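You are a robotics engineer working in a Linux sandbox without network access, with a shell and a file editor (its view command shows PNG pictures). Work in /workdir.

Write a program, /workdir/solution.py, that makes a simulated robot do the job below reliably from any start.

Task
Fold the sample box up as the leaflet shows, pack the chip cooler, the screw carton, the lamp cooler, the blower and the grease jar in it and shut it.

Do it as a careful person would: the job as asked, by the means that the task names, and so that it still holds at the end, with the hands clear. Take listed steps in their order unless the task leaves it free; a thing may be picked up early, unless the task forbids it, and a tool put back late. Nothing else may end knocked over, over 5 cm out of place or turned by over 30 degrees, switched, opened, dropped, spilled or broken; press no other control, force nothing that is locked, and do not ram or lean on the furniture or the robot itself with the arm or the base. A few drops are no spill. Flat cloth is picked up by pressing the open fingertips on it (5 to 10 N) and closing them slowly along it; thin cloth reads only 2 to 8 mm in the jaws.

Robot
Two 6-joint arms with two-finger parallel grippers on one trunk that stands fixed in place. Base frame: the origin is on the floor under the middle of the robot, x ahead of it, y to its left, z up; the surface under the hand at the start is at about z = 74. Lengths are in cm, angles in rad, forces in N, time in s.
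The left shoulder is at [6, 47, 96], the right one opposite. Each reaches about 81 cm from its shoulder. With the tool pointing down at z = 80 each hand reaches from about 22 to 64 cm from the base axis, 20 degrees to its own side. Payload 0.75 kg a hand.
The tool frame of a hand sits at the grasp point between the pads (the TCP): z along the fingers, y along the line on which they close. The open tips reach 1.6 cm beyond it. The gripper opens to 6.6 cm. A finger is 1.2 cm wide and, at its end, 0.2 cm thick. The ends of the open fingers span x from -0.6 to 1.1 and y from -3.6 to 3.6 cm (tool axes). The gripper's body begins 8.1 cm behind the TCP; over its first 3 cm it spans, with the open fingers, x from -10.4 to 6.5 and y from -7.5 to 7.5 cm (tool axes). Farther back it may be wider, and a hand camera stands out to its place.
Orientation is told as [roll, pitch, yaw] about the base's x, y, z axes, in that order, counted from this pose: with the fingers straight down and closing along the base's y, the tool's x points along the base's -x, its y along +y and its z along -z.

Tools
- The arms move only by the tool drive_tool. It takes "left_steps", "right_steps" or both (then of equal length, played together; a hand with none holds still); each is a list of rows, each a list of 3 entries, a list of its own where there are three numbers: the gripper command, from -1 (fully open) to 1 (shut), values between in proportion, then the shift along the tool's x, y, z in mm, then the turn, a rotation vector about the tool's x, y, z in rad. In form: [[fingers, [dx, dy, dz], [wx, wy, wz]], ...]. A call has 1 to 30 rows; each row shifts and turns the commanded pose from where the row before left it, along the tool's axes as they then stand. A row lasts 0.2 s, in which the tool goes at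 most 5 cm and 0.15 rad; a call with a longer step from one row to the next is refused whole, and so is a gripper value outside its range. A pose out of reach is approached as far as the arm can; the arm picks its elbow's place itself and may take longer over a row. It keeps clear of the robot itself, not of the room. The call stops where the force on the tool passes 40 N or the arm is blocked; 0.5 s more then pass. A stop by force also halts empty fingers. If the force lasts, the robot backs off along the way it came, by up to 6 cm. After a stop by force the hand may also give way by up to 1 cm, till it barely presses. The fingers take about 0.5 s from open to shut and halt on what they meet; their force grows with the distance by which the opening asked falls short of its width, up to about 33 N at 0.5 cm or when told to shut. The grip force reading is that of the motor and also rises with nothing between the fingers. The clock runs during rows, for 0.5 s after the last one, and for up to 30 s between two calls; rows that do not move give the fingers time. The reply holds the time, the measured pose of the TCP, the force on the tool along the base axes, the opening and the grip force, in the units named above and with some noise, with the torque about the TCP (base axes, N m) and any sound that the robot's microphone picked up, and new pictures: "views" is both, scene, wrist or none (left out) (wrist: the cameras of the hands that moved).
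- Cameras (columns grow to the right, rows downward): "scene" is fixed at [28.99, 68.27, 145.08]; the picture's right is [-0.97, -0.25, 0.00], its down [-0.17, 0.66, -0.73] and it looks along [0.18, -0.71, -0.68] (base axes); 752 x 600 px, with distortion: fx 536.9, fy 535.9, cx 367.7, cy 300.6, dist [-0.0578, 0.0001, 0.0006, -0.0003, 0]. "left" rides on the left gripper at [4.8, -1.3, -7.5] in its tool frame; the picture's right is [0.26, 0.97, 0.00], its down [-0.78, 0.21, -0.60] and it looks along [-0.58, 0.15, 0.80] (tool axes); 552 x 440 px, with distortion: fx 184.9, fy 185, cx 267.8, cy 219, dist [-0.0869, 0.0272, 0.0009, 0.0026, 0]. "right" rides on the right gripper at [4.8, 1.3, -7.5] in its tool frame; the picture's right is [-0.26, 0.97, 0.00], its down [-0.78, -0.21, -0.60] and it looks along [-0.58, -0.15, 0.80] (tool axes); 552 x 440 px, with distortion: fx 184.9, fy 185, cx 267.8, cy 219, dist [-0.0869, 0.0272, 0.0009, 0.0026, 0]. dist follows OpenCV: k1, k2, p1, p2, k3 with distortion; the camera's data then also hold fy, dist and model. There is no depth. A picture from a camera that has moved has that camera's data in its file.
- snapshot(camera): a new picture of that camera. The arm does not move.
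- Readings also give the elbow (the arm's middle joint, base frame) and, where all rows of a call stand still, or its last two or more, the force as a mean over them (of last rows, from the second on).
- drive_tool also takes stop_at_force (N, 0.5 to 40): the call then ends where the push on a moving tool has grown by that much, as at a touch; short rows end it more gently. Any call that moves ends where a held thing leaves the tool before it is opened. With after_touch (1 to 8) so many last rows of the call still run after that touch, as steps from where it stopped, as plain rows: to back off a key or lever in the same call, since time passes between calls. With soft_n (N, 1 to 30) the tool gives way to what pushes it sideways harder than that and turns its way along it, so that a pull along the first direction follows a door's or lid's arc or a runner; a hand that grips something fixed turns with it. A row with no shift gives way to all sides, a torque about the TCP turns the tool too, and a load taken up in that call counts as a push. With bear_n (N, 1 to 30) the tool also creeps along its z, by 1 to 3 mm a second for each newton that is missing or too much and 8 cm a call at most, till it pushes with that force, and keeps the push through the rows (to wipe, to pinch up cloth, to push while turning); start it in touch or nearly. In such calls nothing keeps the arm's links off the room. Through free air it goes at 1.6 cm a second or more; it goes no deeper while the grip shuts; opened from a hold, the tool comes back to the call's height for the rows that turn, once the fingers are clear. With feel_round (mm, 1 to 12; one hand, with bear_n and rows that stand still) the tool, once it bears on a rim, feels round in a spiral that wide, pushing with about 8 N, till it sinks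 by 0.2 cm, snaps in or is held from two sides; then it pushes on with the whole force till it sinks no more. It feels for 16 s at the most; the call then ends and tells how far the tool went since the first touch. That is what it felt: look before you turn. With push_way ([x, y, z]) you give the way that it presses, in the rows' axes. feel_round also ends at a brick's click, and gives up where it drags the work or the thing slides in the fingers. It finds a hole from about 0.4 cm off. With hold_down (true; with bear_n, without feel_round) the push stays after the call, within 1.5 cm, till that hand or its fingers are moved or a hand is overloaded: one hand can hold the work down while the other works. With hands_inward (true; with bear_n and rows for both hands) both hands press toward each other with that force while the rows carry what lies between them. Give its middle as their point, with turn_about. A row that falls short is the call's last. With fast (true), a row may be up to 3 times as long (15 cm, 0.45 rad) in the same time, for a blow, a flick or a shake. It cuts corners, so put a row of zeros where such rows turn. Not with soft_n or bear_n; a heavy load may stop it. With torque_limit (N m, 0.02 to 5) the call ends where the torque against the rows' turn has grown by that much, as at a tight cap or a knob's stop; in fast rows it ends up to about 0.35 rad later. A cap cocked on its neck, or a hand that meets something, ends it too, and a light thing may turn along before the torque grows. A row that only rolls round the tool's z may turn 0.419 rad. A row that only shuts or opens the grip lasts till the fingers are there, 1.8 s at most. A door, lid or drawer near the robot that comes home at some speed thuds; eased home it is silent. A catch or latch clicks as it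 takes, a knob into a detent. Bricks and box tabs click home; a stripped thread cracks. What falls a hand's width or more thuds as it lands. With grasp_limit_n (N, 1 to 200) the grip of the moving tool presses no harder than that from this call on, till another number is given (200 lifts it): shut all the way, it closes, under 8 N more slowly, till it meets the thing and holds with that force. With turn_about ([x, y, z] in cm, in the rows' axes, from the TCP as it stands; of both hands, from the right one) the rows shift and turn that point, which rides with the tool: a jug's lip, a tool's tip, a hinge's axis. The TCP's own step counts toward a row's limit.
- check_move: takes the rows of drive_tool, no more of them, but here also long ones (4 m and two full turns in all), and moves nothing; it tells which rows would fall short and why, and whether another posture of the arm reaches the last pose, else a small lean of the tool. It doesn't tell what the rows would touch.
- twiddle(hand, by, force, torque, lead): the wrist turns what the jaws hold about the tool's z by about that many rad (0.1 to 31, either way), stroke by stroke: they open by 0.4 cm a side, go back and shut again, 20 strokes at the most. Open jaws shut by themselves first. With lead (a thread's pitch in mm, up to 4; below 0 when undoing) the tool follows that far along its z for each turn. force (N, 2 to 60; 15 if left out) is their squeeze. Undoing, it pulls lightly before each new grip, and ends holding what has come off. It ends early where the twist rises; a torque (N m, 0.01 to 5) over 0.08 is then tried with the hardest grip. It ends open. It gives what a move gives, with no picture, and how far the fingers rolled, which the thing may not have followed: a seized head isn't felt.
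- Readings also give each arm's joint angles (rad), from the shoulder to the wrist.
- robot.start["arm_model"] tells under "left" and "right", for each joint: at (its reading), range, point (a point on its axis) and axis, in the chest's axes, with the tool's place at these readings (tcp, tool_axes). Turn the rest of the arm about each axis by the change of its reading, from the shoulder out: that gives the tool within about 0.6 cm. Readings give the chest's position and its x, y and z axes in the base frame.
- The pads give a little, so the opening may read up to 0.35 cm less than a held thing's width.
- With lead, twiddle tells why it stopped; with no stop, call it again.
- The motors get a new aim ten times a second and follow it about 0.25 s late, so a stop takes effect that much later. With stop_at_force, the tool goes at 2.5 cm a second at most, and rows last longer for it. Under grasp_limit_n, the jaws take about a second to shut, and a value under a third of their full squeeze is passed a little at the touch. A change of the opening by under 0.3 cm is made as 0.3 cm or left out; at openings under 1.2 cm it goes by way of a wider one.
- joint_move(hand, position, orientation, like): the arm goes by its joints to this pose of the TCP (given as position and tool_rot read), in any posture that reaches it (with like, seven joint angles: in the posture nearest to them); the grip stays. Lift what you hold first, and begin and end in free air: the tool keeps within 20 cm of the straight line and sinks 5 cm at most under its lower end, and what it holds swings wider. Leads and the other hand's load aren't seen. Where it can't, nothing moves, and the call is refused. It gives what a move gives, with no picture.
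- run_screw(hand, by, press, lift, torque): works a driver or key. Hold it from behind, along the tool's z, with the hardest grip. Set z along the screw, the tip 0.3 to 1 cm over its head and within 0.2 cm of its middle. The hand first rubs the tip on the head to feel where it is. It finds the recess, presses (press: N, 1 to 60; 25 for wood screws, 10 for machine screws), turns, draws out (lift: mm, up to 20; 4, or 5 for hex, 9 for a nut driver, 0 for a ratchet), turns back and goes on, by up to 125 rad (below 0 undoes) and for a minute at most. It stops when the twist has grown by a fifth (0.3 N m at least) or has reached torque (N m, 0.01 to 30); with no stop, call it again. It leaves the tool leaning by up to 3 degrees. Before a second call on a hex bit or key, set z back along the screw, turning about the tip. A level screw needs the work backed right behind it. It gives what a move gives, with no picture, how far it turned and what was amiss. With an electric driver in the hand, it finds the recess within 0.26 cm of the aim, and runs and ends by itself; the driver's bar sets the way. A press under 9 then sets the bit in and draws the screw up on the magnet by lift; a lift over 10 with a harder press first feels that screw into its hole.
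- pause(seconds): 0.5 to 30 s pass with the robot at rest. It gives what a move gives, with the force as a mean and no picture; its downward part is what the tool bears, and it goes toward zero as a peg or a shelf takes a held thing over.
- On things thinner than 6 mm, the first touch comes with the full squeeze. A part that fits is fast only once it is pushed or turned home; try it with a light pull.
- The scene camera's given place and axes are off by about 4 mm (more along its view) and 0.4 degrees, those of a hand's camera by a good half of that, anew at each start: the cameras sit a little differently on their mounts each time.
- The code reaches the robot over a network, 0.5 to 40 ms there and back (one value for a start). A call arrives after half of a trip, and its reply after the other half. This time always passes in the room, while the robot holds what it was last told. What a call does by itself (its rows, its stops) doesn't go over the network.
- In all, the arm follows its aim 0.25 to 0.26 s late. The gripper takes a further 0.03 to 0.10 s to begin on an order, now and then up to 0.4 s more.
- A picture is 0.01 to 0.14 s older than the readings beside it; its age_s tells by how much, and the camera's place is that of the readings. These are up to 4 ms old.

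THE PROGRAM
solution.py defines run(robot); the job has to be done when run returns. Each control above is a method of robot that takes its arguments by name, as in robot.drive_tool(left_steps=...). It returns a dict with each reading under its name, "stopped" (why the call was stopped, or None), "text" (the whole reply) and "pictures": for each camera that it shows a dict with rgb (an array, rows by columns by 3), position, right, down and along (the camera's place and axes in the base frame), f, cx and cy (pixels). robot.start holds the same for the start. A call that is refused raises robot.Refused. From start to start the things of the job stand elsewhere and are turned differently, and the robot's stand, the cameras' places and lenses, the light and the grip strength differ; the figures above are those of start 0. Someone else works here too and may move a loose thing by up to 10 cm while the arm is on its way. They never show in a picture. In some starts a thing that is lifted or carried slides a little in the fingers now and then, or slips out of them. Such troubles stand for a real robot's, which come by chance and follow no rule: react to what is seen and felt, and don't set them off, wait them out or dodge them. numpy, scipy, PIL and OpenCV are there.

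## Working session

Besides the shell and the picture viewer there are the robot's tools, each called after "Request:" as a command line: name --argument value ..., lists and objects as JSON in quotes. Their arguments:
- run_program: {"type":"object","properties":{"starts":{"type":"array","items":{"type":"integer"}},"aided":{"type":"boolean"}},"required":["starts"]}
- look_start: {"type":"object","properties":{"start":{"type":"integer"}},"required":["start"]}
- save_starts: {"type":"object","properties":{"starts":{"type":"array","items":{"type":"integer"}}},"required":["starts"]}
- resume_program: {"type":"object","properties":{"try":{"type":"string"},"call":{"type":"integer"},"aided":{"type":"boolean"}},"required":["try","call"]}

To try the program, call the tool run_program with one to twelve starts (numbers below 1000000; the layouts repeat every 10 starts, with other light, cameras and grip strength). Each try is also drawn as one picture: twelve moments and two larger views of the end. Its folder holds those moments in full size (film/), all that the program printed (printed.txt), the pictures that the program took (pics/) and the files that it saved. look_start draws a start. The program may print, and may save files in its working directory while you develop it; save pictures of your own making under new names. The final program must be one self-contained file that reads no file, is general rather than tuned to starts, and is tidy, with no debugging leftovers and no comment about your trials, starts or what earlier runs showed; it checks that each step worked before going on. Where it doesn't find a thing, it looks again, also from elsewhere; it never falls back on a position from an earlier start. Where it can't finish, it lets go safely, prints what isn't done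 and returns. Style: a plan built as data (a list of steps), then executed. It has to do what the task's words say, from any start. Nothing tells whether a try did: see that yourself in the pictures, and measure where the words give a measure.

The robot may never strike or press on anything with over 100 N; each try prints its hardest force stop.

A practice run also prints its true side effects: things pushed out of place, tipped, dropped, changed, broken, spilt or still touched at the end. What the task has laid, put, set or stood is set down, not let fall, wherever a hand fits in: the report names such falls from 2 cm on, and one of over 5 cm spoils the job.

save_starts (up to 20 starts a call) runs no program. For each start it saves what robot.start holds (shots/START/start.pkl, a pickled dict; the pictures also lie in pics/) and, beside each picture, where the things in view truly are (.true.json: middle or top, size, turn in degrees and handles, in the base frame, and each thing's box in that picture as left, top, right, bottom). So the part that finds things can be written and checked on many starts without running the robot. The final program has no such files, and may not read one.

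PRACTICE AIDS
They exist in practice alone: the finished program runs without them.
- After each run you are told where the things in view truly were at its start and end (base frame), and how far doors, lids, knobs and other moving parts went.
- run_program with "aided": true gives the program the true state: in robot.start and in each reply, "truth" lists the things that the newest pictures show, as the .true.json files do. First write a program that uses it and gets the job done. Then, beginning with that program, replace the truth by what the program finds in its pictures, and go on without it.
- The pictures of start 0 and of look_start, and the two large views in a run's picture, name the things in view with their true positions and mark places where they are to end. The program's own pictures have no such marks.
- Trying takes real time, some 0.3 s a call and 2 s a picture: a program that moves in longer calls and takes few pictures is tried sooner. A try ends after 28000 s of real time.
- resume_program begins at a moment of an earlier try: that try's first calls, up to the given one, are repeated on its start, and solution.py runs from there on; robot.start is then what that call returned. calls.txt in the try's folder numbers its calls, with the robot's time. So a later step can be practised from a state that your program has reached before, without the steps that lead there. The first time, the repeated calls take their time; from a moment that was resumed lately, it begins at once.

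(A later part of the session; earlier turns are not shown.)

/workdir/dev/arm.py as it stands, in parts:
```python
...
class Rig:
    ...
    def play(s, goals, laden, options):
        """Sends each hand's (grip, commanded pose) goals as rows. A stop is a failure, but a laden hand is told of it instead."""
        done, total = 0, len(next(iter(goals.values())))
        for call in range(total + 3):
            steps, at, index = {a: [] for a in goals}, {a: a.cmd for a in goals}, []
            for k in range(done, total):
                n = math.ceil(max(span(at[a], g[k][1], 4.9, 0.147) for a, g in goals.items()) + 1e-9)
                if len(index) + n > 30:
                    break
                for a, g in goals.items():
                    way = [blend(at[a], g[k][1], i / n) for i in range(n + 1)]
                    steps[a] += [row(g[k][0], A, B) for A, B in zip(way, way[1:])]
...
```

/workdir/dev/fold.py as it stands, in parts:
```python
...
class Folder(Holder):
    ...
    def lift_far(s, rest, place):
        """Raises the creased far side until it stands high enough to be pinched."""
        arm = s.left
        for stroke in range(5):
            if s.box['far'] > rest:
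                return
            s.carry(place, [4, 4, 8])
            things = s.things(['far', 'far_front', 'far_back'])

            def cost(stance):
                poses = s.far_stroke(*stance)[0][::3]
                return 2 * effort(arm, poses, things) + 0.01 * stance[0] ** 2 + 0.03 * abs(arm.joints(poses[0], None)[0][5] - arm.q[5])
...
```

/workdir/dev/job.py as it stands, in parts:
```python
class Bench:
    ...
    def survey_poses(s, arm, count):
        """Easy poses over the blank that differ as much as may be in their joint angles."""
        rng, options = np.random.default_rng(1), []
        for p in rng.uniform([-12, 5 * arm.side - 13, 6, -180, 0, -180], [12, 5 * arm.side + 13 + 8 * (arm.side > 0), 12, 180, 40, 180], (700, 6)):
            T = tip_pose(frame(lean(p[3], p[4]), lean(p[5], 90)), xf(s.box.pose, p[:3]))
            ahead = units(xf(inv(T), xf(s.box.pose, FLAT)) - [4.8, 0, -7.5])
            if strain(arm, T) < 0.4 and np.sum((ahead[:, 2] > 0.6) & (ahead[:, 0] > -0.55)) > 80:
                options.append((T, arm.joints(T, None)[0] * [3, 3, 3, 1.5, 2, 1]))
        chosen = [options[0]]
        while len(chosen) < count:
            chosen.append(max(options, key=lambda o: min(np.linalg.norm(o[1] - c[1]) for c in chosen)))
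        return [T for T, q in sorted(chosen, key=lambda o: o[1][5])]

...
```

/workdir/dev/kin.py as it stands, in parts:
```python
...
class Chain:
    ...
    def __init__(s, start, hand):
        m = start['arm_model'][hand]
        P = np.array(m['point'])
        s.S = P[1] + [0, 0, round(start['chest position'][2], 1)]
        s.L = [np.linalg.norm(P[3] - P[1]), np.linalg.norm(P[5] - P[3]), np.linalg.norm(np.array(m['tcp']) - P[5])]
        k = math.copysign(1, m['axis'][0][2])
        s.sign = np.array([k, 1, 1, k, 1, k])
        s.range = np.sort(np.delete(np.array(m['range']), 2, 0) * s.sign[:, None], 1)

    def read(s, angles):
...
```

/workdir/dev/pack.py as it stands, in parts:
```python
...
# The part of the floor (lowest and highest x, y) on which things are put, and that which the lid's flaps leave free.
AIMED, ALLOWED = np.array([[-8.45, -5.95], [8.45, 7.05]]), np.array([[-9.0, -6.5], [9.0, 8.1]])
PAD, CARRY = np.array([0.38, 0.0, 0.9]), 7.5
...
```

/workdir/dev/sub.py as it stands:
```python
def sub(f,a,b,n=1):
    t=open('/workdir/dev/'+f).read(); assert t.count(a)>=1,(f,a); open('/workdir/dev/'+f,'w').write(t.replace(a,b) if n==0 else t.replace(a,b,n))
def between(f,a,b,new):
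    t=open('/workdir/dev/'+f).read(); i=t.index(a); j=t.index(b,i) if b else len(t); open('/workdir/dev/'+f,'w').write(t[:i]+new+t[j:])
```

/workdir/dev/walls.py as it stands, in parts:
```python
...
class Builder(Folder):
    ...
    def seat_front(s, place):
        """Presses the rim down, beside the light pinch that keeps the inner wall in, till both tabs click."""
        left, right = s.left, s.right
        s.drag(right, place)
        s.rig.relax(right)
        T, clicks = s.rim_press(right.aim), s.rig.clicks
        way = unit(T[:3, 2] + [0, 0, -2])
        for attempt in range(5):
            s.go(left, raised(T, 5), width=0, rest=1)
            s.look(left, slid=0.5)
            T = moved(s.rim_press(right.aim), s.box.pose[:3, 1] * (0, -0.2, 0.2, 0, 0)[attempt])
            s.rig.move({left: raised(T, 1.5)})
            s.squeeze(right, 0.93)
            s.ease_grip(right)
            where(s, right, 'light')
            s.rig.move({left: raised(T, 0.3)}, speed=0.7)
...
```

Request:
run_program --starts '[15,25,9,19,29,39,3,13]' --aided true

```text
start 15: the program ran to its end; ended at 197 s after 114 calls; force stops 0; side effects: sample box left side is still touched; picture: runs/114_start15/film.png
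truly, at the start (base frame, cm): sample box middle [44.3, 5.5, 74.1], turned -1.0 degrees; chip cooler middle [40.8, -25.3, 75.2], turned -91.0 degrees; sample box inside top [44.3, 5.7, 74.3], turned -1.0 degrees; screw carton middle [49.3, -33.8, 75.1], turned -88.0 degrees; lamp cooler middle [49.5, -19.9, 75.2], turned -71.0 degrees; blower middle [60.0, -19.5, 75.0], turned -92.0 degrees; grease jar middle [48.3, -26.9, 75.4], turned -87.0 degrees; sample box left side middle [31.6, 5.6, 74.1], turned to 0.0 degrees (shut 90.0, open 0.0); sample box left front ear middle [31.5, -5.6, 74.1], turned to -0.0 degrees (shut 90.0, open 0.0); sample box front wall middle [44.2, -5.7, 74.1], turned to -0.0 degrees (shut 90.0, open 0.0); sample box wall top middle [44.2, -8.6, 74.1], turned to -0.0 degrees (shut 90.0, open 0.0); sample box left back ear middle [31.8, 16.8, 74.1], turned to 0.0 degrees (shut 90.0, open 0.0); sample box inner wall middle [44.1, -11.5, 74.1], turned to -0.0 degrees (shut 90.0, open 0.0); sample box back wall middle [44.5, 16.7, 74.1], turned to -0.0 degrees (shut 90.0, open 0.0); sample box right side middle [57.0, 5.3, 74.1], turned to 0.0 degrees (shut 90.0, open 0.0); sample box right front ear middle [56.9, -5.9, 74.1], turned to -0.0 degrees (shut 90.0, open 0.0)
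truly, at the end (base frame, cm): sample box middle [40.8, 8.8, 74.6], turned -22.0 degrees; chip cooler middle [40.8, -25.3, 75.2], turned -91.0 degrees; sample box inside top [40.8, 8.9, 74.7], turned -22.0 degrees; screw carton middle [49.3, -33.8, 75.1], turned -88.0 degrees; lamp cooler middle [49.5, -19.9, 75.2], turned -71.0 degrees; blower middle [60.0, -19.5, 75.0], turned -92.0 degrees; grease jar middle [48.3, -26.9, 75.4], turned -87.0 degrees; sample box left side middle [30.6, 12.7, 77.2], turned to 72.4 degrees (shut 90.0, open 0.0); sample box left back ear middle [34.8, 23.1, 77.5], turned to -0.1 degrees (shut 90.0, open 0.0); sample box left front ear middle [26.5, 2.3, 76.9], turned to 0.0 degrees (shut 90.0, open 0.0); sample box back wall middle [44.9, 19.2, 74.8], turned to -1.7 degrees (shut 90.0, open 0.0); sample box front wall middle [36.6, -1.7, 74.4], turned to 1.6 degrees (shut 90.0, open 0.0); sample box wall top middle [35.5, -4.4, 74.4], turned to -0.0 degrees (shut 90.0, open 0.0); sample box left lid wing middle [38.1, 33.8, 74.9], turned to -0.0 degrees (shut 90.0, open 0.0); sample box inner wall middle [34.5, -7.0, 74.4], turned to -0.0 degrees (shut 90.0, open 0.0); sample box right side middle [52.3, 4.1, 75.6], turned to 28.4 degrees (shut 90.0, open 0.0)
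truly, parts that move: sample box left side turns from 90 (shut) to 0 (open) degrees: 0 at the start, 0 to 72.6 on the way, 72.4 at the end; sample box left front ear turns from 90 (shut) to 0 (open) degrees: -0 at the start, -0.1 to -0 on the way, 0 at the end; sample box front wall turns from 90 (shut) to 0 (open) degrees: -0 at the start, -0 to 3.4 on the way, 1.6 at the end; sample box wall top turns from 90 (shut) to 0 (open) degrees: -0 at the start, -0 to -0 on the way, -0 at the end; sample box left back ear turns from 90 (shut) to 0 (open) degrees: 0 at the start, -0.1 to 0 on the way, -0.1 at the end; sample box inner wall turns from 90 (shut) to 0 (open) degrees: -0 at the start, -0 to -0 on the way, -0 at the end; sample box back wall turns from 90 (shut) to 0 (open) degrees: -0 at the start, -1.7 to 8.3 on the way, -1.7 at the end; sample box right side turns from 90 (shut) to 0 (open) degrees: 0 at the start, 0 to 52.9 on the way, 28.4 at the end

start 25: the program ran to its end; ended at 185 s after 100 calls; force stops 0; side effects: sample box left side is still touched; picture: runs/114_start25/film.png
truly, at the start (base frame, cm): sample box middle [44.3, 5.5, 74.1], turned -1.0 degrees; chip cooler middle [40.8, -25.3, 75.2], turned -91.0 degrees; sample box inside top [44.3, 5.7, 74.3], turned -1.0 degrees; screw carton middle [49.3, -33.8, 75.1], turned -88.0 degrees; lamp cooler middle [49.5, -19.9, 75.2], turned -71.0 degrees; blower middle [60.0, -19.5, 75.0], turned -92.0 degrees; grease jar middle [48.3, -26.9, 75.4], turned -87.0 degrees; sample box left side middle [31.6, 5.6, 74.1], turned to 0.0 degrees (shut 90.0, open 0.0); sample box left front ear middle [31.5, -5.6, 74.1], turned to -0.0 degrees (shut 90.0, open 0.0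); sample box front wall middle [44.2, -5.7, 74.1], turned to -0.0 degrees (shut 90.0, open 0.0); sample box left back ear middle [31.8, 16.8, 74.1], turned to 0.0 degrees (shut 90.0, open 0.0); sample box wall top middle [44.2, -8.6, 74.1], turned to -0.0 degrees (shut 90.0, open 0.0); sample box back wall middle [44.5, 16.7, 74.1], turned to -0.0 degrees (shut 90.0, open 0.0); sample box inner wall middle [44.1, -11.5, 74.1], turned to -0.0 degrees (shut 90.0, open 0.0); sample box right side middle [57.0, 5.3, 74.1], turned to 0.0 degrees (shut 90.0, open 0.0); sample box right front ear middle [56.9, -5.9, 74.1], turned to -0.0 degrees (shut 90.0, open 0.0)
truly, at the end (base frame, cm): sample box middle [40.8, 9.1, 74.5], turned -22.0 degrees; chip cooler middle [40.8, -25.3, 75.2], turned -91.0 degrees; sample box inside top [40.9, 9.2, 74.7], turned -22.0 degrees; screw carton middle [49.3, -33.8, 75.1], turned -88.0 degrees; lamp cooler middle [49.5, -19.9, 75.2], turned -71.0 degrees; blower middle [60.0, -19.5, 75.0], turned -92.0 degrees; grease jar middle [48.3, -26.9, 75.4], turned -87.0 degrees; sample box left side middle [30.6, 13.1, 77.1], turned to 72.3 degrees (shut 90.0, open 0.0); sample box left back ear middle [34.8, 23.4, 77.4], turned to -0.1 degrees (shut 90.0, open 0.0); sample box left front ear middle [26.5, 2.6, 76.8], turned to -0.1 degrees (shut 90.0, open 0.0); sample box back wall middle [44.9, 19.5, 74.7], turned to -1.6 degrees (shut 90.0, open 0.0); sample box front wall middle [36.6, -1.3, 74.3], turned to 1.5 degrees (shut 90.0, open 0.0); sample box wall top middle [35.6, -4.0, 74.3], turned to -0.0 degrees (shut 90.0, open 0.0); sample box left lid wing middle [38.2, 34.1, 74.8], turned to -0.0 degrees (shut 90.0, open 0.0);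 sample box inner wall middle [34.5, -6.7, 74.3], turned to -0.0 degrees (shut 90.0, open 0.0); sample box lid middle [48.9, 29.5, 74.6], turned to -0.5 degrees (shut 90.0, open 0.0)
truly, parts that move: sample box left side turns from 90 (shut) to 0 (open) degrees: 0 at the start, 0 to 72.3 on the way, 72.3 at the end; sample box left front ear turns from 90 (shut) to 0 (open) degrees: -0 at the start, -0.1 to -0 on the way, -0.1 at the end; sample box front wall turns from 90 (shut) to 0 (open) degrees: -0 at the start, -0 to 3.6 on the way, 1.5 at the end; sample box left back ear turns from 90 (shut) to 0 (open) degrees: 0 at the start, -0.1 to 0 on the way, -0.1 at the end; sample box wall top turns from 90 (shut) to 0 (open) degrees: -0 at the start, -0 to -0 on the way, -0 at the end; sample box back wall turns from 90 (shut) to 0 (open) degrees: -0 at the start, -1.6 to 8.3 on the way, -1.6 at the end; sample box inner wall turns from 90 (shut) to 0 (open) degrees: -0 at the start, -0 to -0 on the way, -0 at the end; sample box right side turns from 90 (shut) to 0 (open) degrees: 0 at the start, 0 to 53.1 on the way, 28.5 at the end

start 9: the program ran to its end; ended at 219 s after 112 calls; force stops 0; side effects: sample box left side is still touched; picture: runs/114_start9/film.png
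truly, at the start (base frame, cm): sample box middle [42.6, 2.2, 74.1], turned -15.0 degrees; chip cooler middle [37.8, -20.7, 75.2], turned -95.0 degrees; sample box inside top [42.7, 2.4, 74.3], turned -15.0 degrees; screw carton middle [33.6, -32.4, 75.1], turned -96.0 degrees; lamp cooler middle [48.7, -23.3, 75.2], turned -96.0 degrees; blower middle [58.6, -18.1, 75.0], turned -102.0 degrees; grease jar middle [48.9, -35.5, 75.4], turned -87.0 degrees; sample box left side middle [30.3, 5.5, 74.1], turned to 0.0 degrees (shut 90.0, open 0.0); sample box left back ear middle [33.3, 16.3, 74.1], turned to 0.0 degrees (shut 90.0, open 0.0); sample box left front ear middle [27.4, -5.3, 74.1], turned to -0.0 degrees (shut 90.0, open 0.0); sample box back wall middle [45.6, 13.0, 74.1], turned to -0.0 degrees (shut 90.0, open 0.0); sample box front wall middle [39.7, -8.6, 74.1], turned to -0.0 degrees (shut 90.0, open 0.0); sample box wall top middle [38.9, -11.4, 74.1], turned to -0.0 degrees (shut 90.0, open 0.0); sample box inner wall middle [38.2, -14.2, 74.1], turned to -0.0 degrees (shut 90.0, open 0.0); sample box right side middle [54.9, -1.1, 74.1], turned to 0.0 degrees (shut 90.0, open 0.0); sample box left lid wing middle [37.2, 26.7, 74.1], turned to 0.0 degrees (shut 90.0, open 0.0)
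truly, at the end (base frame, cm): sample box middle [40.8, 9.2, 74.4], turned -21.0 degrees; chip cooler middle [37.8, -20.7, 75.2], turned -95.0 degrees; sample box inside top [40.9, 9.4, 74.6], turned -21.0 degrees; screw carton middle [33.6, -32.4, 75.1], turned -96.0 degrees; lamp cooler middle [48.7, -23.3, 75.2], turned -96.0 degrees; blower middle [58.6, -18.1, 75.0], turned -102.0 degrees; grease jar middle [48.9, -35.5, 75.4], turned -87.0 degrees; sample box left side middle [30.6, 13.1, 77.0], turned to 72.5 degrees (shut 90.0, open 0.0); sample box left back ear middle [34.6, 23.5, 77.2], turned to -0.1 degrees (shut 90.0, open 0.0); sample box back wall middle [44.8, 19.7, 74.6], turned to -1.5 degrees (shut 90.0, open 0.0); sample box left front ear middle [26.6, 2.5, 76.8], turned to 0.3 degrees (shut 90.0, open 0.0); sample box left lid wing middle [37.8, 34.2, 74.6], turned to -0.0 degrees (shut 90.0, open 0.0); sample box front wall middle [36.8, -1.3, 74.3], turned to 1.3 degrees (shut 90.0, open 0.0); sample box lid middle [48.6, 29.7, 74.4], turned to -0.5 degrees (shut 90.0, open 0.0); sample box wall top middle [35.8, -4.0, 74.3], turned to -0.0 degrees (shut 90.0, open 0.0); sample box right side middle [52.4, 4.8, 75.5], turned to 28.3 degrees (shut 90.0, open 0.0)
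truly, parts that move: sample box left side turns from 90 (shut) to 0 (open) degrees: 0 at the start, 0 to 72.6 on the way, 72.5 at the end; sample box left back ear turns from 90 (shut) to 0 (open) degrees: 0 at the start, -0.1 to 0 on the way, -0.1 at the end; sample box left front ear turns from 90 (shut) to 0 (open) degrees: -0 at the start, -0.1 to 0.3 on the way, 0.3 at the end; sample box back wall turns from 90 (shut) to 0 (open) degrees: -0 at the start, -1.6 to 8.5 on the way, -1.5 at the end; sample box front wall turns from 90 (shut) to 0 (open) degrees: -0 at the start, -0 to 3.3 on the way, 1.3 at the end; sample box wall top turns from 90 (shut) to 0 (open) degrees: -0 at the start, -0 to -0 on the way, -0 at the end; sample box inner wall turns from 90 (shut) to 0 (open) degrees: -0 at the start, -0 to -0 on the way, -0 at the end; sample box right side turns from 90 (shut) to 0 (open) degrees: 0 at the start, 0 to 52.9 on the way, 28.3 at the end

start 19: the program ran to its end; ended at 200 s after 105 calls; force stops 0; side effects: sample box left side is still touched; picture: runs/114_start19/film.png
truly, at the start (base frame, cm): sample box middle [42.6, 2.2, 74.1], turned -15.0 degrees; chip cooler middle [37.8, -20.7, 75.2], turned -95.0 degrees; sample box inside top [42.7, 2.4, 74.3], turned -15.0 degrees; screw carton middle [33.6, -32.4, 75.1], turned -96.0 degrees; lamp cooler middle [48.7, -23.3, 75.2], turned -96.0 degrees; blower middle [58.6, -18.1, 75.0], turned -102.0 degrees; grease jar middle [48.9, -35.5, 75.4], turned -87.0 degrees; sample box left side middle [30.3, 5.5, 74.1], turned to 0.0 degrees (shut 90.0, open 0.0); sample box left front ear middle [27.4, -5.3, 74.1], turned to -0.0 degrees (shut 90.0, open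 0.0); sample box front wall middle [39.7, -8.6, 74.1], turned to -0.0 degrees (shut 90.0, open 0.0); sample box wall top middle [38.9, -11.4, 74.1], turned to -0.0 degrees (shut 90.0, open 0.0); sample box inner wall middle [38.2, -14.2, 74.1], turned to -0.0 degrees (shut 90.0, open 0.0); sample box left back ear middle [33.3, 16.3, 74.1], turned to 0.0 degrees (shut 90.0, open 0.0); sample box back wall middle [45.6, 13.0, 74.1], turned to -0.0 degrees (shut 90.0, open 0.0); sample box right side middle [54.9, -1.1, 74.1], turned to 0.0 degrees (shut 90.0, open 0.0); sample box right front ear middle [52.0, -12.0, 74.1], turned to -0.0 degrees (shut 90.0, open 0.0)
truly, at the end (base frame, cm): sample box middle [41.1, 9.4, 74.4], turned -21.0 degrees; chip cooler middle [37.8, -20.7, 75.2], turned -95.0 degrees; sample box inside top [41.1, 9.6, 74.6], turned -21.0 degrees; screw carton middle [33.6, -32.4, 75.1], turned -96.0 degrees; lamp cooler middle [48.7, -23.3, 75.2], turned -96.0 degrees; blower middle [58.6, -18.1, 75.0], turned -102.0 degrees; grease jar middle [48.9, -35.5, 75.4], turned -87.0 degrees; sample box left side middle [30.9, 13.2, 76.9], turned to 73.5 degrees (shut 90.0, open 0.0); sample box left back ear middle [34.8, 23.7, 77.2], turned to -0.1 degrees (shut 90.0, open 0.0); sample box back wall middle [45.0, 19.9, 74.6], turned to -1.7 degrees (shut 90.0, open 0.0); sample box left front ear middle [26.9, 2.7, 76.6], turned to -0.2 degrees (shut 90.0, open 0.0); sample box left lid wing middle [38.0, 34.4, 74.6], turned to -0.0 degrees (shut 90.0, open 0.0); sample box front wall middle [37.1, -1.1, 74.2], turned to 1.6 degrees (shut 90.0, open 0.0); sample box lid middle [48.8, 29.9, 74.5], turned to -0.6 degrees (shut 90.0, open 0.0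); sample box wall top middle [36.1, -3.8, 74.2], turned to -0.0 degrees (shut 90.0, open 0.0); sample box right side middle [52.7, 5.0, 75.6], turned to 28.1 degrees (shut 90.0, open 0.0)
truly, parts that move: sample box left side turns from 90 (shut) to 0 (open) degrees: 0 at the start, 0 to 73.5 on the way, 73.5 at the end; sample box left front ear turns from 90 (shut) to 0 (open) degrees: -0 at the start, -0.2 to -0 on the way, -0.2 at the end; sample box front wall turns from 90 (shut) to 0 (open) degrees: -0 at the start, -0 to 3.2 on the way, 1.6 at the end; sample box wall top turns from 90 (shut) to 0 (open) degrees: -0 at the start, -0 to -0 on the way, -0 at the end; sample box inner wall turns from 90 (shut) to 0 (open) degrees: -0 at the start, -0 to -0 on the way, -0 at the end; sample box left back ear turns from 90 (shut) to 0 (open) degrees: 0 at the start, -0.1 to 0 on the way, -0.1 at the end; sample box back wall turns from 90 (shut) to 0 (open) degrees: -0 at the start, -1.7 to 7.9 on the way, -1.7 at the end; sample box right side turns from 90 (shut) to 0 (open) degrees: 0 at the start, 0 to 52.5 on the way, 28.1 at the end

start 29: the program ran to its end; ended at 217 s after 109 calls; force stops 0; side effects: sample box left side is still touched; picture: runs/114_start29/film.png
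truly, at the start (base frame, cm): sample box middle [42.6, 2.2, 74.1], turned -15.0 degrees; chip cooler middle [37.8, -20.7, 75.2], turned -95.0 degrees; sample box inside top [42.7, 2.4, 74.3], turned -15.0 degrees; screw carton middle [33.6, -32.4, 75.1], turned -96.0 degrees; lamp cooler middle [48.7, -23.3, 75.2], turned -96.0 degrees; blower middle [58.6, -18.1, 75.0], turned -102.0 degrees; grease jar middle [48.9, -35.5, 75.4], turned -87.0 degrees; sample box left side middle [30.3, 5.5, 74.1], turned to 0.0 degrees (shut 90.0, open 0.0); sample box left back ear middle [33.3, 16.3, 74.1], turned to 0.0 degrees (shut 90.0, open 0.0); sample box left front ear middle [27.4, -5.3, 74.1], turned to -0.0 degrees (shut 90.0, open 0.0); sample box back wall middle [45.6, 13.0, 74.1], turned to -0.0 degrees (shut 90.0, open 0.0); sample box front wall middle [39.7, -8.6, 74.1], turned to -0.0 degrees (shut 90.0, open 0.0); sample box wall top middle [38.9, -11.4, 74.1], turned to -0.0 degrees (shut 90.0, open 0.0); sample box inner wall middle [38.2, -14.2, 74.1], turned to -0.0 degrees (shut 90.0, open 0.0); sample box right side middle [54.9, -1.1, 74.1], turned to 0.0 degrees (shut 90.0, open 0.0); sample box left lid wing middle [37.2, 26.7, 74.1], turned to 0.0 degrees (shut 90.0, open 0.0)
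truly, at the end (base frame, cm): sample box middle [41.1, 9.5, 74.4], turned -21.0 degrees; chip cooler middle [37.8, -20.7, 75.2], turned -95.0 degrees; sample box inside top [41.2, 9.6, 74.5], turned -21.0 degrees; screw carton middle [33.6, -32.4, 75.1], turned -96.0 degrees; lamp cooler middle [48.7, -23.3, 75.2], turned -96.0 degrees; blower middle [58.6, -18.1, 75.0], turned -102.0 degrees; grease jar middle [48.9, -35.5, 75.4], turned -87.0 degrees; sample box left side middle [31.0, 13.4, 76.8], turned to 73.3 degrees (shut 90.0, open 0.0); sample box left back ear middle [35.1, 23.8, 77.1], turned to -0.1 degrees (shut 90.0, open 0.0); sample box back wall middle [45.2, 19.9, 74.6], turned to -1.6 degrees (shut 90.0, open 0.0); sample box left front ear middle [26.9, 2.9, 76.5], turned to -0.1 degrees (shut 90.0, open 0.0); sample box left lid wing middle [38.4, 34.5, 74.5], turned to -0.0 degrees (shut 90.0, open 0.0); sample box front wall middle [37.0, -1.0, 74.2], turned to 1.5 degrees (shut 90.0, open 0.0); sample box lid middle [49.1, 29.9, 74.5], turned to -0.6 degrees (shut 90.0, open 0.0); sample box wall top middle [36.0, -3.7, 74.2], turned to -0.0 degrees (shut 90.0, open 0.0); sample box inner wall middle [35.0, -6.3, 74.2], turned to -0.0 degrees (shut 90.0, open 0.0)
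truly, parts that move: sample box left side turns from 90 (shut) to 0 (open) degrees: 0 at the start, 0 to 73.4 on the way, 73.3 at the end; sample box left back ear turns from 90 (shut) to 0 (open) degrees: 0 at the start, -0.1 to 0 on the way, -0.1 at the end; sample box left front ear turns from 90 (shut) to 0 (open) degrees: -0 at the start, -0.1 to -0 on the way, -0.1 at the end; sample box back wall turns from 90 (shut) to 0 (open) degrees: -0 at the start, -1.6 to 8.2 on the way, -1.6 at the end; sample box front wall turns from 90 (shut) to 0 (open) degrees: -0 at the start, -0 to 4.8 on the way, 1.5 at the end; sample box wall top turns from 90 (shut) to 0 (open) degrees: -0 at the start, -0 to -0 on the way, -0 at the end; sample box inner wall turns from 90 (shut) to 0 (open) degrees: -0 at the start, -0 to -0 on the way, -0 at the end; sample box right side turns from 90 (shut) to 0 (open) degrees: 0 at the start, 0 to 52.4 on the way, 28.1 at the end

start 39: the program ran to its end; ended at 211 s after 104 calls; force stops 0; side effects: sample box left side is still touched; picture: runs/114_start39/film.png
truly, at the start (base frame, cm): sample box middle [42.6, 2.2, 74.1], turned -15.0 degrees; chip cooler middle [37.8, -20.7, 75.2], turned -95.0 degrees; sample box inside top [42.7, 2.4, 74.3], turned -15.0 degrees; screw carton middle [33.6, -32.4, 75.1], turned -96.0 degrees; lamp cooler middle [48.7, -23.3, 75.2], turned -96.0 degrees; blower middle [58.6, -18.1, 75.0], turned -102.0 degrees; grease jar middle [48.9, -35.5, 75.4], turned -87.0 degrees; sample box left side middle [30.3, 5.5, 74.1], turned to 0.0 degrees (shut 90.0, open 0.0); sample box left back ear middle [33.3, 16.3, 74.1], turned to 0.0 degrees (shut 90.0, open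 0.0); sample box left front ear middle [27.4, -5.3, 74.1], turned to -0.0 degrees (shut 90.0, open 0.0); sample box back wall middle [45.6, 13.0, 74.1], turned to -0.0 degrees (shut 90.0, open 0.0); sample box front wall middle [39.7, -8.6, 74.1], turned to -0.0 degrees (shut 90.0, open 0.0); sample box wall top middle [38.9, -11.4, 74.1], turned to -0.0 degrees (shut 90.0, open 0.0); sample box inner wall middle [38.2, -14.2, 74.1], turned to -0.0 degrees (shut 90.0, open 0.0); sample box right side middle [54.9, -1.1, 74.1], turned to 0.0 degrees (shut 90.0, open 0.0); sample box left lid wing middle [37.2, 26.7, 74.1], turned to 0.0 degrees (shut 90.0, open 0.0)
truly, at the end (base frame, cm): sample box middle [41.1, 9.3, 74.4], turned -21.0 degrees; chip cooler middle [37.8, -20.7, 75.2], turned -95.0 degrees; sample box inside top [41.1, 9.5, 74.6], turned -21.0 degrees; screw carton middle [33.6, -32.4, 75.1], turned -96.0 degrees; lamp cooler middle [48.7, -23.3, 75.2], turned -96.0 degrees; blower middle [58.6, -18.1, 75.0], turned -102.0 degrees; grease jar middle [48.9, -35.5, 75.4], turned -87.0 degrees; sample box left side middle [30.9, 13.2, 77.0], turned to 73.0 degrees (shut 90.0, open 0.0); sample box left back ear middle [34.9, 23.6, 77.3], turned to -0.1 degrees (shut 90.0, open 0.0); sample box back wall middle [45.1, 19.8, 74.7], turned to -1.6 degrees (shut 90.0, open 0.0); sample box left front ear middle [26.8, 2.7, 76.7], turned to 0.1 degrees (shut 90.0, open 0.0); sample box left lid wing middle [38.2, 34.3, 74.6], turned to 0.0 degrees (shut 90.0, open 0.0); sample box front wall middle [37.0, -1.1, 74.2], turned to 1.5 degrees (shut 90.0, open 0.0); sample box lid middle [49.0, 29.8, 74.6], turned to -0.6 degrees (shut 90.0, open 0.0);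 sample box wall top middle [36.0, -3.8, 74.2], turned to -0.0 degrees (shut 90.0, open 0.0); sample box right side middle [52.6, 4.8, 75.6], turned to 28.4 degrees (shut 90.0, open 0.0)
truly, parts that move: sample box left side turns from 90 (shut) to 0 (open) degrees: 0 at the start, 0 to 73 on the way, 73 at the end; sample box left back ear turns from 90 (shut) to 0 (open) degrees: 0 at the start, -0.1 to 0 on the way, -0.1 at the end; sample box left front ear turns from 90 (shut) to 0 (open) degrees: -0 at the start, -0.1 to 0.1 on the way, 0.1 at the end; sample box back wall turns from 90 (shut) to 0 (open) degrees: -0 at the start, -1.6 to 8.7 on the way, -1.6 at the end; sample box front wall turns from 90 (shut) to 0 (open) degrees: -0 at the start, -0 to 3.3 on the way, 1.5 at the end; sample box wall top turns from 90 (shut) to 0 (open) degrees: -0 at the start, -0 to -0 on the way, -0 at the end; sample box inner wall turns from 90 (shut) to 0 (open) degrees: -0 at the start, -0 to -0 on the way, -0 at the end; sample box right side turns from 90 (shut) to 0 (open) degrees: 0 at the start, 0 to 52.9 on the way, 28.4 at the end

start 3: the program ran to its end; ended at 170 s after 86 calls; force stops 0; side effects: sample box left side is still touched; picture: runs/114_start3/film.png
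truly, at the start (base frame, cm): sample box middle [43.2, 5.6, 74.1], turned 6.0 degrees; chip cooler middle [33.5, -22.9, 75.2], turned -62.0 degrees; sample box inside top [43.2, 5.8, 74.3], turned 6.0 degrees; screw carton middle [35.7, -34.8, 75.1], turned -73.0 degrees; lamp cooler middle [47.2, -22.1, 75.2], turned -85.0 degrees; blower middle [55.6, -20.0, 75.0], turned -75.0 degrees; grease jar middle [54.6, -37.5, 75.4], turned -120.0 degrees; sample box left side middle [30.6, 4.4, 74.1], turned to 0.0 degrees (shut 90.0, open 0.0); sample box left front ear middle [31.7, -6.8, 74.1], turned to -0.0 degrees (shut 90.0, open 0.0); sample box left back ear middle [29.5, 15.5, 74.1], turned to 0.0 degrees (shut 90.0, open 0.0); sample box front wall middle [44.3, -5.6, 74.1], turned to -0.0 degrees (shut 90.0, open 0.0); sample box back wall middle [42.1, 16.8, 74.1], turned to -0.0 degrees (shut 90.0, open 0.0); sample box wall top middle [44.6, -8.5, 74.1], turned to -0.0 degrees (shut 90.0, open 0.0); sample box inner wall middle [44.9, -11.3, 74.1], turned to -0.0 degrees (shut 90.0, open 0.0); sample box left lid wing middle [29.4, 26.6, 74.1], turned to 0.0 degrees (shut 90.0, open 0.0); sample box lid middle [41.1, 27.4, 74.1], turned to 0.0 degrees (shut 90.0, open 0.0)
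truly, at the end (base frame, cm): sample box middle [40.6, 9.4, 74.4], turned -21.0 degrees; chip cooler middle [33.5, -22.9, 75.2], turned -62.0 degrees; sample box inside top [40.6, 9.6, 74.6], turned -21.0 degrees; screw carton middle [35.7, -34.8, 75.1], turned -73.0 degrees; lamp cooler middle [47.2, -22.1, 75.2], turned -85.0 degrees; blower middle [55.6, -20.0, 75.0], turned -75.0 degrees; grease jar middle [54.6, -37.5, 75.4], turned -120.0 degrees; sample box left side middle [30.3, 13.2, 76.9], turned to 72.3 degrees (shut 90.0, open 0.0); sample box left back ear middle [34.3, 23.7, 77.2], turned to 0.0 degrees (shut 90.0, open 0.0); sample box left front ear middle [26.3, 2.7, 76.5], turned to -0.1 degrees (shut 90.0, open 0.0); sample box back wall middle [44.5, 19.9, 74.7], turned to -1.6 degrees (shut 90.0, open 0.0); sample box front wall middle [36.6, -1.1, 74.2], turned to 1.7 degrees (shut 90.0, open 0.0); sample box left lid wing middle [37.5, 34.3, 74.6], turned to -0.0 degrees (shut 90.0, open 0.0); sample box wall top middle [35.5, -3.8, 74.2], turned to -0.0 degrees (shut 90.0, open 0.0); sample box lid middle [48.3, 29.9, 74.6], turned to -0.6 degrees (shut 90.0, open 0.0); sample box inner wall middle [34.5, -6.4, 74.2], turned to -0.0 degrees (shut 90.0, open 0.0)
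truly, parts that move: sample box left side turns from 90 (shut) to 0 (open) degrees: 0 at the start, 0 to 72.3 on the way, 72.3 at the end; sample box left front ear turns from 90 (shut) to 0 (open) degrees: -0 at the start, -0.1 to 0.1 on the way, -0.1 at the end; sample box left back ear turns from 90 (shut) to 0 (open) degrees: 0 at the start, 0 to 0 on the way, 0 at the end; sample box front wall turns from 90 (shut) to 0 (open) degrees: -0 at the start, -0 to 4 on the way, 1.7 at the end; sample box back wall turns from 90 (shut) to 0 (open) degrees: -0 at the start, -1.6 to 8.3 on the way, -1.6 at the end; sample box wall top turns from 90 (shut) to 0 (open) degrees: -0 at the start, -0 to -0 on the way, -0 at the end; sample box inner wall turns from 90 (shut) to 0 (open) degrees: -0 at the start, -0 to -0 on the way, -0 at the end; sample box left lid wing turns from 90 (shut) to 0 (open) degrees: 0 at the start, 0 to 0 on the way, -0 at the end

start 13: the program ran to its end; ended at 157 s after 82 calls; force stops 0; side effects: sample box left side is still touched; picture: runs/114_start13/film.png
truly, at the start (base frame, cm): sample box middle [43.2, 5.6, 74.1], turned 6.0 degrees; chip cooler middle [33.5, -22.9, 75.2], turned -62.0 degrees; sample box inside top [43.2, 5.8, 74.3], turned 6.0 degrees; screw carton middle [35.7, -34.8, 75.1], turned -73.0 degrees; lamp cooler middle [47.2, -22.1, 75.2], turned -85.0 degrees; blower middle [55.6, -20.0, 75.0], turned -75.0 degrees; grease jar middle [54.6, -37.5, 75.4], turned -120.0 degrees; sample box left side middle [30.6, 4.4, 74.1], turned to 0.0 degrees (shut 90.0, open 0.0); sample box left front ear middle [31.7, -6.8, 74.1], turned to -0.0 degrees (shut 90.0, open 0.0); sample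 box left back ear middle [29.5, 15.5, 74.1], turned to 0.0 degrees (shut 90.0, open 0.0); sample box front wall middle [44.3, -5.6, 74.1], turned to -0.0 degrees (shut 90.0, open 0.0); sample box wall top middle [44.6, -8.5, 74.1], turned to -0.0 degrees (shut 90.0, open 0.0); sample box inner wall middle [44.9, -11.3, 74.1], turned to -0.0 degrees (shut 90.0, open 0.0); sample box back wall middle [42.1, 16.8, 74.1], turned to -0.0 degrees (shut 90.0, open 0.0); sample box left lid wing middle [29.4, 26.6, 74.1], turned to 0.0 degrees (shut 90.0, open 0.0); sample box right side middle [55.9, 6.8, 74.1], turned to 0.0 degrees (shut 90.0, open 0.0)
truly, at the end (base frame, cm): sample box middle [40.6, 9.2, 74.5], turned -21.0 degrees; chip cooler middle [33.5, -22.9, 75.2], turned -62.0 degrees; sample box inside top [40.7, 9.3, 74.7], turned -21.0 degrees; screw carton middle [35.7, -34.8, 75.1], turned -73.0 degrees; lamp cooler middle [47.2, -22.1, 75.2], turned -85.0 degrees; blower middle [55.6, -20.0, 75.0], turned -75.0 degrees; grease jar middle [54.6, -37.5, 75.4], turned -120.0 degrees; sample box left side middle [30.4, 12.9, 77.1], turned to 73.1 degrees (shut 90.0, open 0.0); sample box left back ear middle [34.4, 23.4, 77.5], turned to -0.0 degrees (shut 90.0, open 0.0); sample box left front ear middle [26.4, 2.4, 76.6], turned to -0.5 degrees (shut 90.0, open 0.0); sample box back wall middle [44.6, 19.7, 74.9], turned to -1.6 degrees (shut 90.0, open 0.0); sample box front wall middle [36.7, -1.3, 74.2], turned to 2.0 degrees (shut 90.0, open 0.0); sample box left lid wing middle [37.5, 34.1, 75.0], turned to -0.0 degrees (shut 90.0, open 0.0); sample box wall top middle [35.7, -4.0, 74.2], turned to 0.1 degrees (shut 90.0, open 0.0); sample box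 lid middle [48.3, 29.7, 74.9], turned to -0.6 degrees (shut 90.0, open 0.0); sample box inner wall middle [34.7, -6.7, 74.2], turned to -0.0 degrees (shut 90.0, open 0.0)
truly, parts that move: sample box left side turns from 90 (shut) to 0 (open) degrees: 0 at the start, 0 to 73.1 on the way, 73.1 at the end; sample box left front ear turns from 90 (shut) to 0 (open) degrees: -0 at the start, -0.5 to -0 on the way, -0.5 at the end; sample box left back ear turns from 90 (shut) to 0 (open) degrees: 0 at the start, 0 to 0 on the way, -0 at the end; sample box front wall turns from 90 (shut) to 0 (open) degrees: -0 at the start, -0 to 3.8 on the way, 2 at the end; sample box wall top turns from 90 (shut) to 0 (open) degrees: -0 at the start, -0 to 0.1 on the way, 0.1 at the end; sample box inner wall turns from 90 (shut) to 0 (open) degrees: -0 at the start, -0 to -0 on the way, -0 at the end; sample box back wall turns from 90 (shut) to 0 (open) degrees: -0 at the start, -1.6 to 7.9 on the way, -1.6 at the end; sample box left lid wing turns from 90 (shut) to 0 (open) degrees: 0 at the start, 0 to 0 on the way, -0 at the end
```

```bash
cd /workdir/runs; for d in 114*; do echo $d $(sed -n '/== 2 /,/END/p' $d/notes.txt | grep -E "^[0-9]+ (stance|down|in|pinch|STOP|SETBACK|END) " | sed -E 's/  */ /g; s/ l tip\[[^]]*\]//; s/^[0-9]+ pinch.*(gap[0-9.]*).*/P\1 ;/; s/ gap.*//; s/^[0-9]+ //; s/err//; s/\|.*//; s/drive_tool.*//' ); done
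```

```text
114_start13 stance (3, -1) 2.1 down [-0.2 0.4 -0.5] in [ 0. 0.4 -0.4] Pgap0.23 ; END n73 f28 fF1 F2 K-2
114_start15 stance (3, -1) 2.0 down [-0.2 0.3 -0.5] in [-0.9 0.4 -0.5] down [-0. 0.2 -0.1] in [ 0.3 0.3 -0. ] Pgap0.0 ; stance (1.5, -1) 2.1 down [-0.2 0.3 -0.4] in [-1. 0.4 -0.6] down [ 0.2 -0. -0. ] in [-0.4 -0. -0. ] Pgap0.2 ; END n72 f28 fF1 F2 K-2
114_start19 stance (3, -1) 2.3 down [-0.4 0.2 -0.5] in [-1. 0.2 -0.6] down [-0. 0. -0.] in [-0.1 0.1 -0. ] Pgap0.0 ; stance (4.5, -1) 2.3 down [-0.1 0.3 -0. ] in [-0.8 0.1 -0.1] Pgap0.18 ; END n74 f28 fF1 F2 K-2
114_start25 stance (3, -1) 2.0 down [-0.2 0.3 -0.1] in [ 0.1 0.3 -0.1] Pgap0.0 ; stance (1.5, -1) 2.1 down [-0.3 0.4 -0.6] in [-1. 0.4 -0.6] down [-0. 0.2 -0.1] in [ 0.3 0.3 -0.1] Pgap0.2 ; END n72 f28 fF1 F2 K-2
114_start29 stance (3, -1) 2.2 down [-0.5 0.3 -0.4] in [-0.8 0.4 -0.5] down [-0.3 0. -0.3] in [-0.6 -0. -0.5] down [0.2 0.1 0.1] in [0.2 0.2 0.1] Pgap0.0 ; stance (4.5, -1) 2.2 down [-0.2 0.3 0.1] in [-1.1 0.2 -0. ] Pgap0.2 ; END n73 f28 fF1 F2 K-2
114_start3 stance (3, -1) 2.1 down [-0.2 0.3 -0.5] in [ 0.2 0.4 -0.3] Pgap0.3 ; END n72 f28 fF1 F2 K-2
114_start39 stance (3, -1) 2.3 down [-0.4 0.2 -0.5] in [-1. 0.2 -0.5] down [ 0.1 -0. 0.2] in [0. 0. 0.1] Pgap0.0 ; stance (4.5, -1) 2.3 down [-0.1 0.2 0.1] in [-1.1 0.1 -0. ] Pgap0.17 ; END n73 f28 fF1 F2 K-2
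114_start9 stance (3, -1) 2.2 down [-0.5 0.3 -0.5] in [-1. 0.4 -0.6] down [-0. 0.1 -0. ] in [ 0. 0.1 -0. ] Pgap0.0 ; stance (4.5, -1) 2.2 down [-0.2 0.3 -0. ] in [-0.8 0. -0.1] Pgap0.19 ; END n72 f28 fF1 F1 K-2
```

```bash
cd /workdir/dev; W=130 ./nn 113_start34 16 22 | grep -E "==|look|see" | sed -E 's/ n[0-9]+ .*\| d/ d/; s/\] .*K.*/]/; s/tilt.*//' | head -120
```

```text
695 == 16 pack chip cooler
704 look42 242 0.92 K20 L16 nW96 fW94 T61 | d[0.3 0.3 1.]
704 see r chip 0.00 None [37.5 -23.6 75.2] -95.0 
704 see r scre 0.00 None [36.5 -35.3 75.1] -85.0 
704 see r lamp 0.95 [48.5 -19.8 74. 0.] [48.1 -20.3 75.2] -67.0 
704 see r blow 0.96 [56.4 -25.6 74. 293.] [55.9 -26.2 75.] -68.0 
704 see r grea 0.00 None [48.8 -33.4 75.4] -93.0 
708 see r chip 0.89 [38.1 -23.3 74. -4.] [37.5 -23.6 75.2] -95.0 
709 see r chip 0.87 [38.1 -23.3 74. -4.] [37.5 -23.6 75.2] -95.0 
726 look43 242 0.91 K20 L16 nW96 fW93 T61 | d[0.4 0.4 1.]
726 see r chip 0.85 [36.8 -4.6 74.3 0.] [36.5 -5.6 75.5] -88.0 
726 see r scre 0.00 None [36.5 -35.3 75.1] -85.0 
726 see r lamp 0.93 [48.6 -19.9 74. 0.] [48.1 -20.3 75.2] -67.0 
726 see r blow 0.96 [56.4 -25.7 74. 292.] [55.9 -26.2 75.] -68.0 
726 see r grea 0.00 None [48.8 -33.4 75.4] -93.0 
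726 == 17 pack screw carton
730 see r scre 0.96 [37.1 -34.9 74. 95.] [36.5 -35.3 75.1] -85.0 
731 see r scre 0.95 [37.2 -34.9 74. 95.] [36.5 -35.3 75.1] -85.0 
754 look44 246 0.96 K20 L17 nW96 fW93 T61 | d[0.3 0.4 0.7]
754 see r chip 0.86 [36.7 -4.5 74.3 0.] [36.4 -5.5 75.5] -88.0 
754 see r scre 0.86 [36.2 1.5 74.3 4.] [35.9 0.9 75.4] 3.0 
754 see r lamp 0.94 [48.5 -19.8 74. 0.] [48.1 -20.3 75.2] -67.0 
754 see r blow 0.96 [56.5 -25.7 74. 293.] [55.9 -26.2 75.] -68.0 
754 see r grea 0.00 None [48.8 -33.4 75.4] -93.0 
754 == 18 pack lamp cooler
759 see r lamp 0.96 [48.5 -19.9 74. 0.] [48.1 -20.3 75.2] -67.0 
761 see r lamp 0.96 [48.5 -19.9 74. 0.] [48.1 -20.3 75.2] -67.0 
779 look45 247 0.98 K19 L17 nW96 fW93 T62 | d[0.3 0.4 0.7]
779 see r chip 0.85 [36.8 -4.4 74.3 1.] [36.4 -5.5 75.5] -88.0 
779 see r scre 0.90 [36.1 1.3 74.3 4.] [35.9 0.9 75.4] 3.0 
779 see r lamp 0.92 [47.3 -4.9 74.3 0.] [47. -5.3 75.5] -49.0 
779 see r blow 0.96 [56.4 -25.6 74. 294.] [55.9 -26.2 75.] -68.0 
779 see r grea 0.00 None [48.8 -33.4 75.4] -93.0 
779 == 19 pack blower
783 see r blow 0.95 [56.5 -25.5 74. 291.] [55.9 -26.2 75.] -68.0 
784 see r blow 0.95 [56.5 -25.6 74. 289.] [55.9 -26.2 75.] -68.0 
802 look46 216 0.91 nB84 K19 L17 nW96 fW93 T61 | d[0.3 0.3 0.6]
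802 see r chip 0.90 [36.7 -5.1 74.3 2.] [36.4 -5.5 75.5] -88.0 
802 see r scre 0.82 [36.1 1.6 74.3 8.] [35.9 0.9 75.4] 3.0 
802 see r lamp 0.91 [47.3 -5. 74.3 0.] [47. -5.3 75.5] -49.0 
802 see r blow 0.88 [47.2 2. 74.3 -16.] [46.7 1.3 75.3] -10.0 
802 see r grea 0.00 None [48.8 -33.4 75.4] -93.0 
802 == 20 pack grease jar
807 see r grea 0.97 [49.4 -32.9 74. 0.] [48.8 -33.4 75.4] -93.0 
808 see r grea 0.97 [49.4 -32.9 74. 0.] [48.8 -33.4 75.4] -93.0 
831 look47 230 0.94 nB84 K19 L18 nW96 fW93 T61 | d[0.3 0.4 0.7]
831 see r chip 0.86 [36.7 -4.4 74.3 0.] [36.4 -5.5 75.5] -88.0 
831 see r scre 0.84 [36.2 1.7 74.3 6.] [35.9 0.9 75.4] 3.0 
831 see r lamp 0.93 [47.3 -4.9 74.3 0.] [47. -5.3 75.5] -49.0 
831 see r blow 0.86 [47.7 2.5 74.3 139.] [46.7 1.3 75.3] -10.0 
831 see r grea 0.94 [42. -2.1 74.3 0.] [41.7 -2.5 75.7] 0.0 
831 == 21 check_packed
832 look48 239 0.93 nB84 K19 L18 nW96 fW93 T61 | d[0.3 0.4 0.7]
832 see r chip 0.88 [36.7 -4.5 74.3 1.] [36.4 -5.5 75.5] -88.0 
832 see r scre 0.86 [36.1 1.6 74.3 6.] [35.9 0.9 75.4] 3.0 
832 see r lamp 0.89 [47.2 -4.9 74.3 0.] [47. -5.3 75.5] -49.0 
832 see r blow 0.87 [47.7 2.5 74.3 142.] [46.7 1.3 75.3] -10.0 
832 see r grea 0.95 [42. -2.1 74.3 0.] [41.7 -2.5 75.7] 0.0 
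832 == 22 shut
```

```bash
cd /workdir/dev; python3 - <<'E'
from sub import *
sub('pack.py', "[9.0, 8.1]", "[9.0, 9.2]")
sub('kin.py', "        s.range = np.sort(np.delete(np.array(m['range']), 2, 0) * s.sign[:, None], 1)\n", "")
sub('arm.py', "for call in range(total + 3):", "for _ in range(total + 3):")
sub('job.py', "[T for T, q in sorted(", "[T for T, _ in sorted(")
sub('fold.py', "for stroke in range(5):", "for attempt in range(5):")
E
./fin.py; cp -r /workdir/dev /tmp/dev_bak_1640
```

```text
unused in flap_turn {'at'}
write-only attrs []
2155 lines
```

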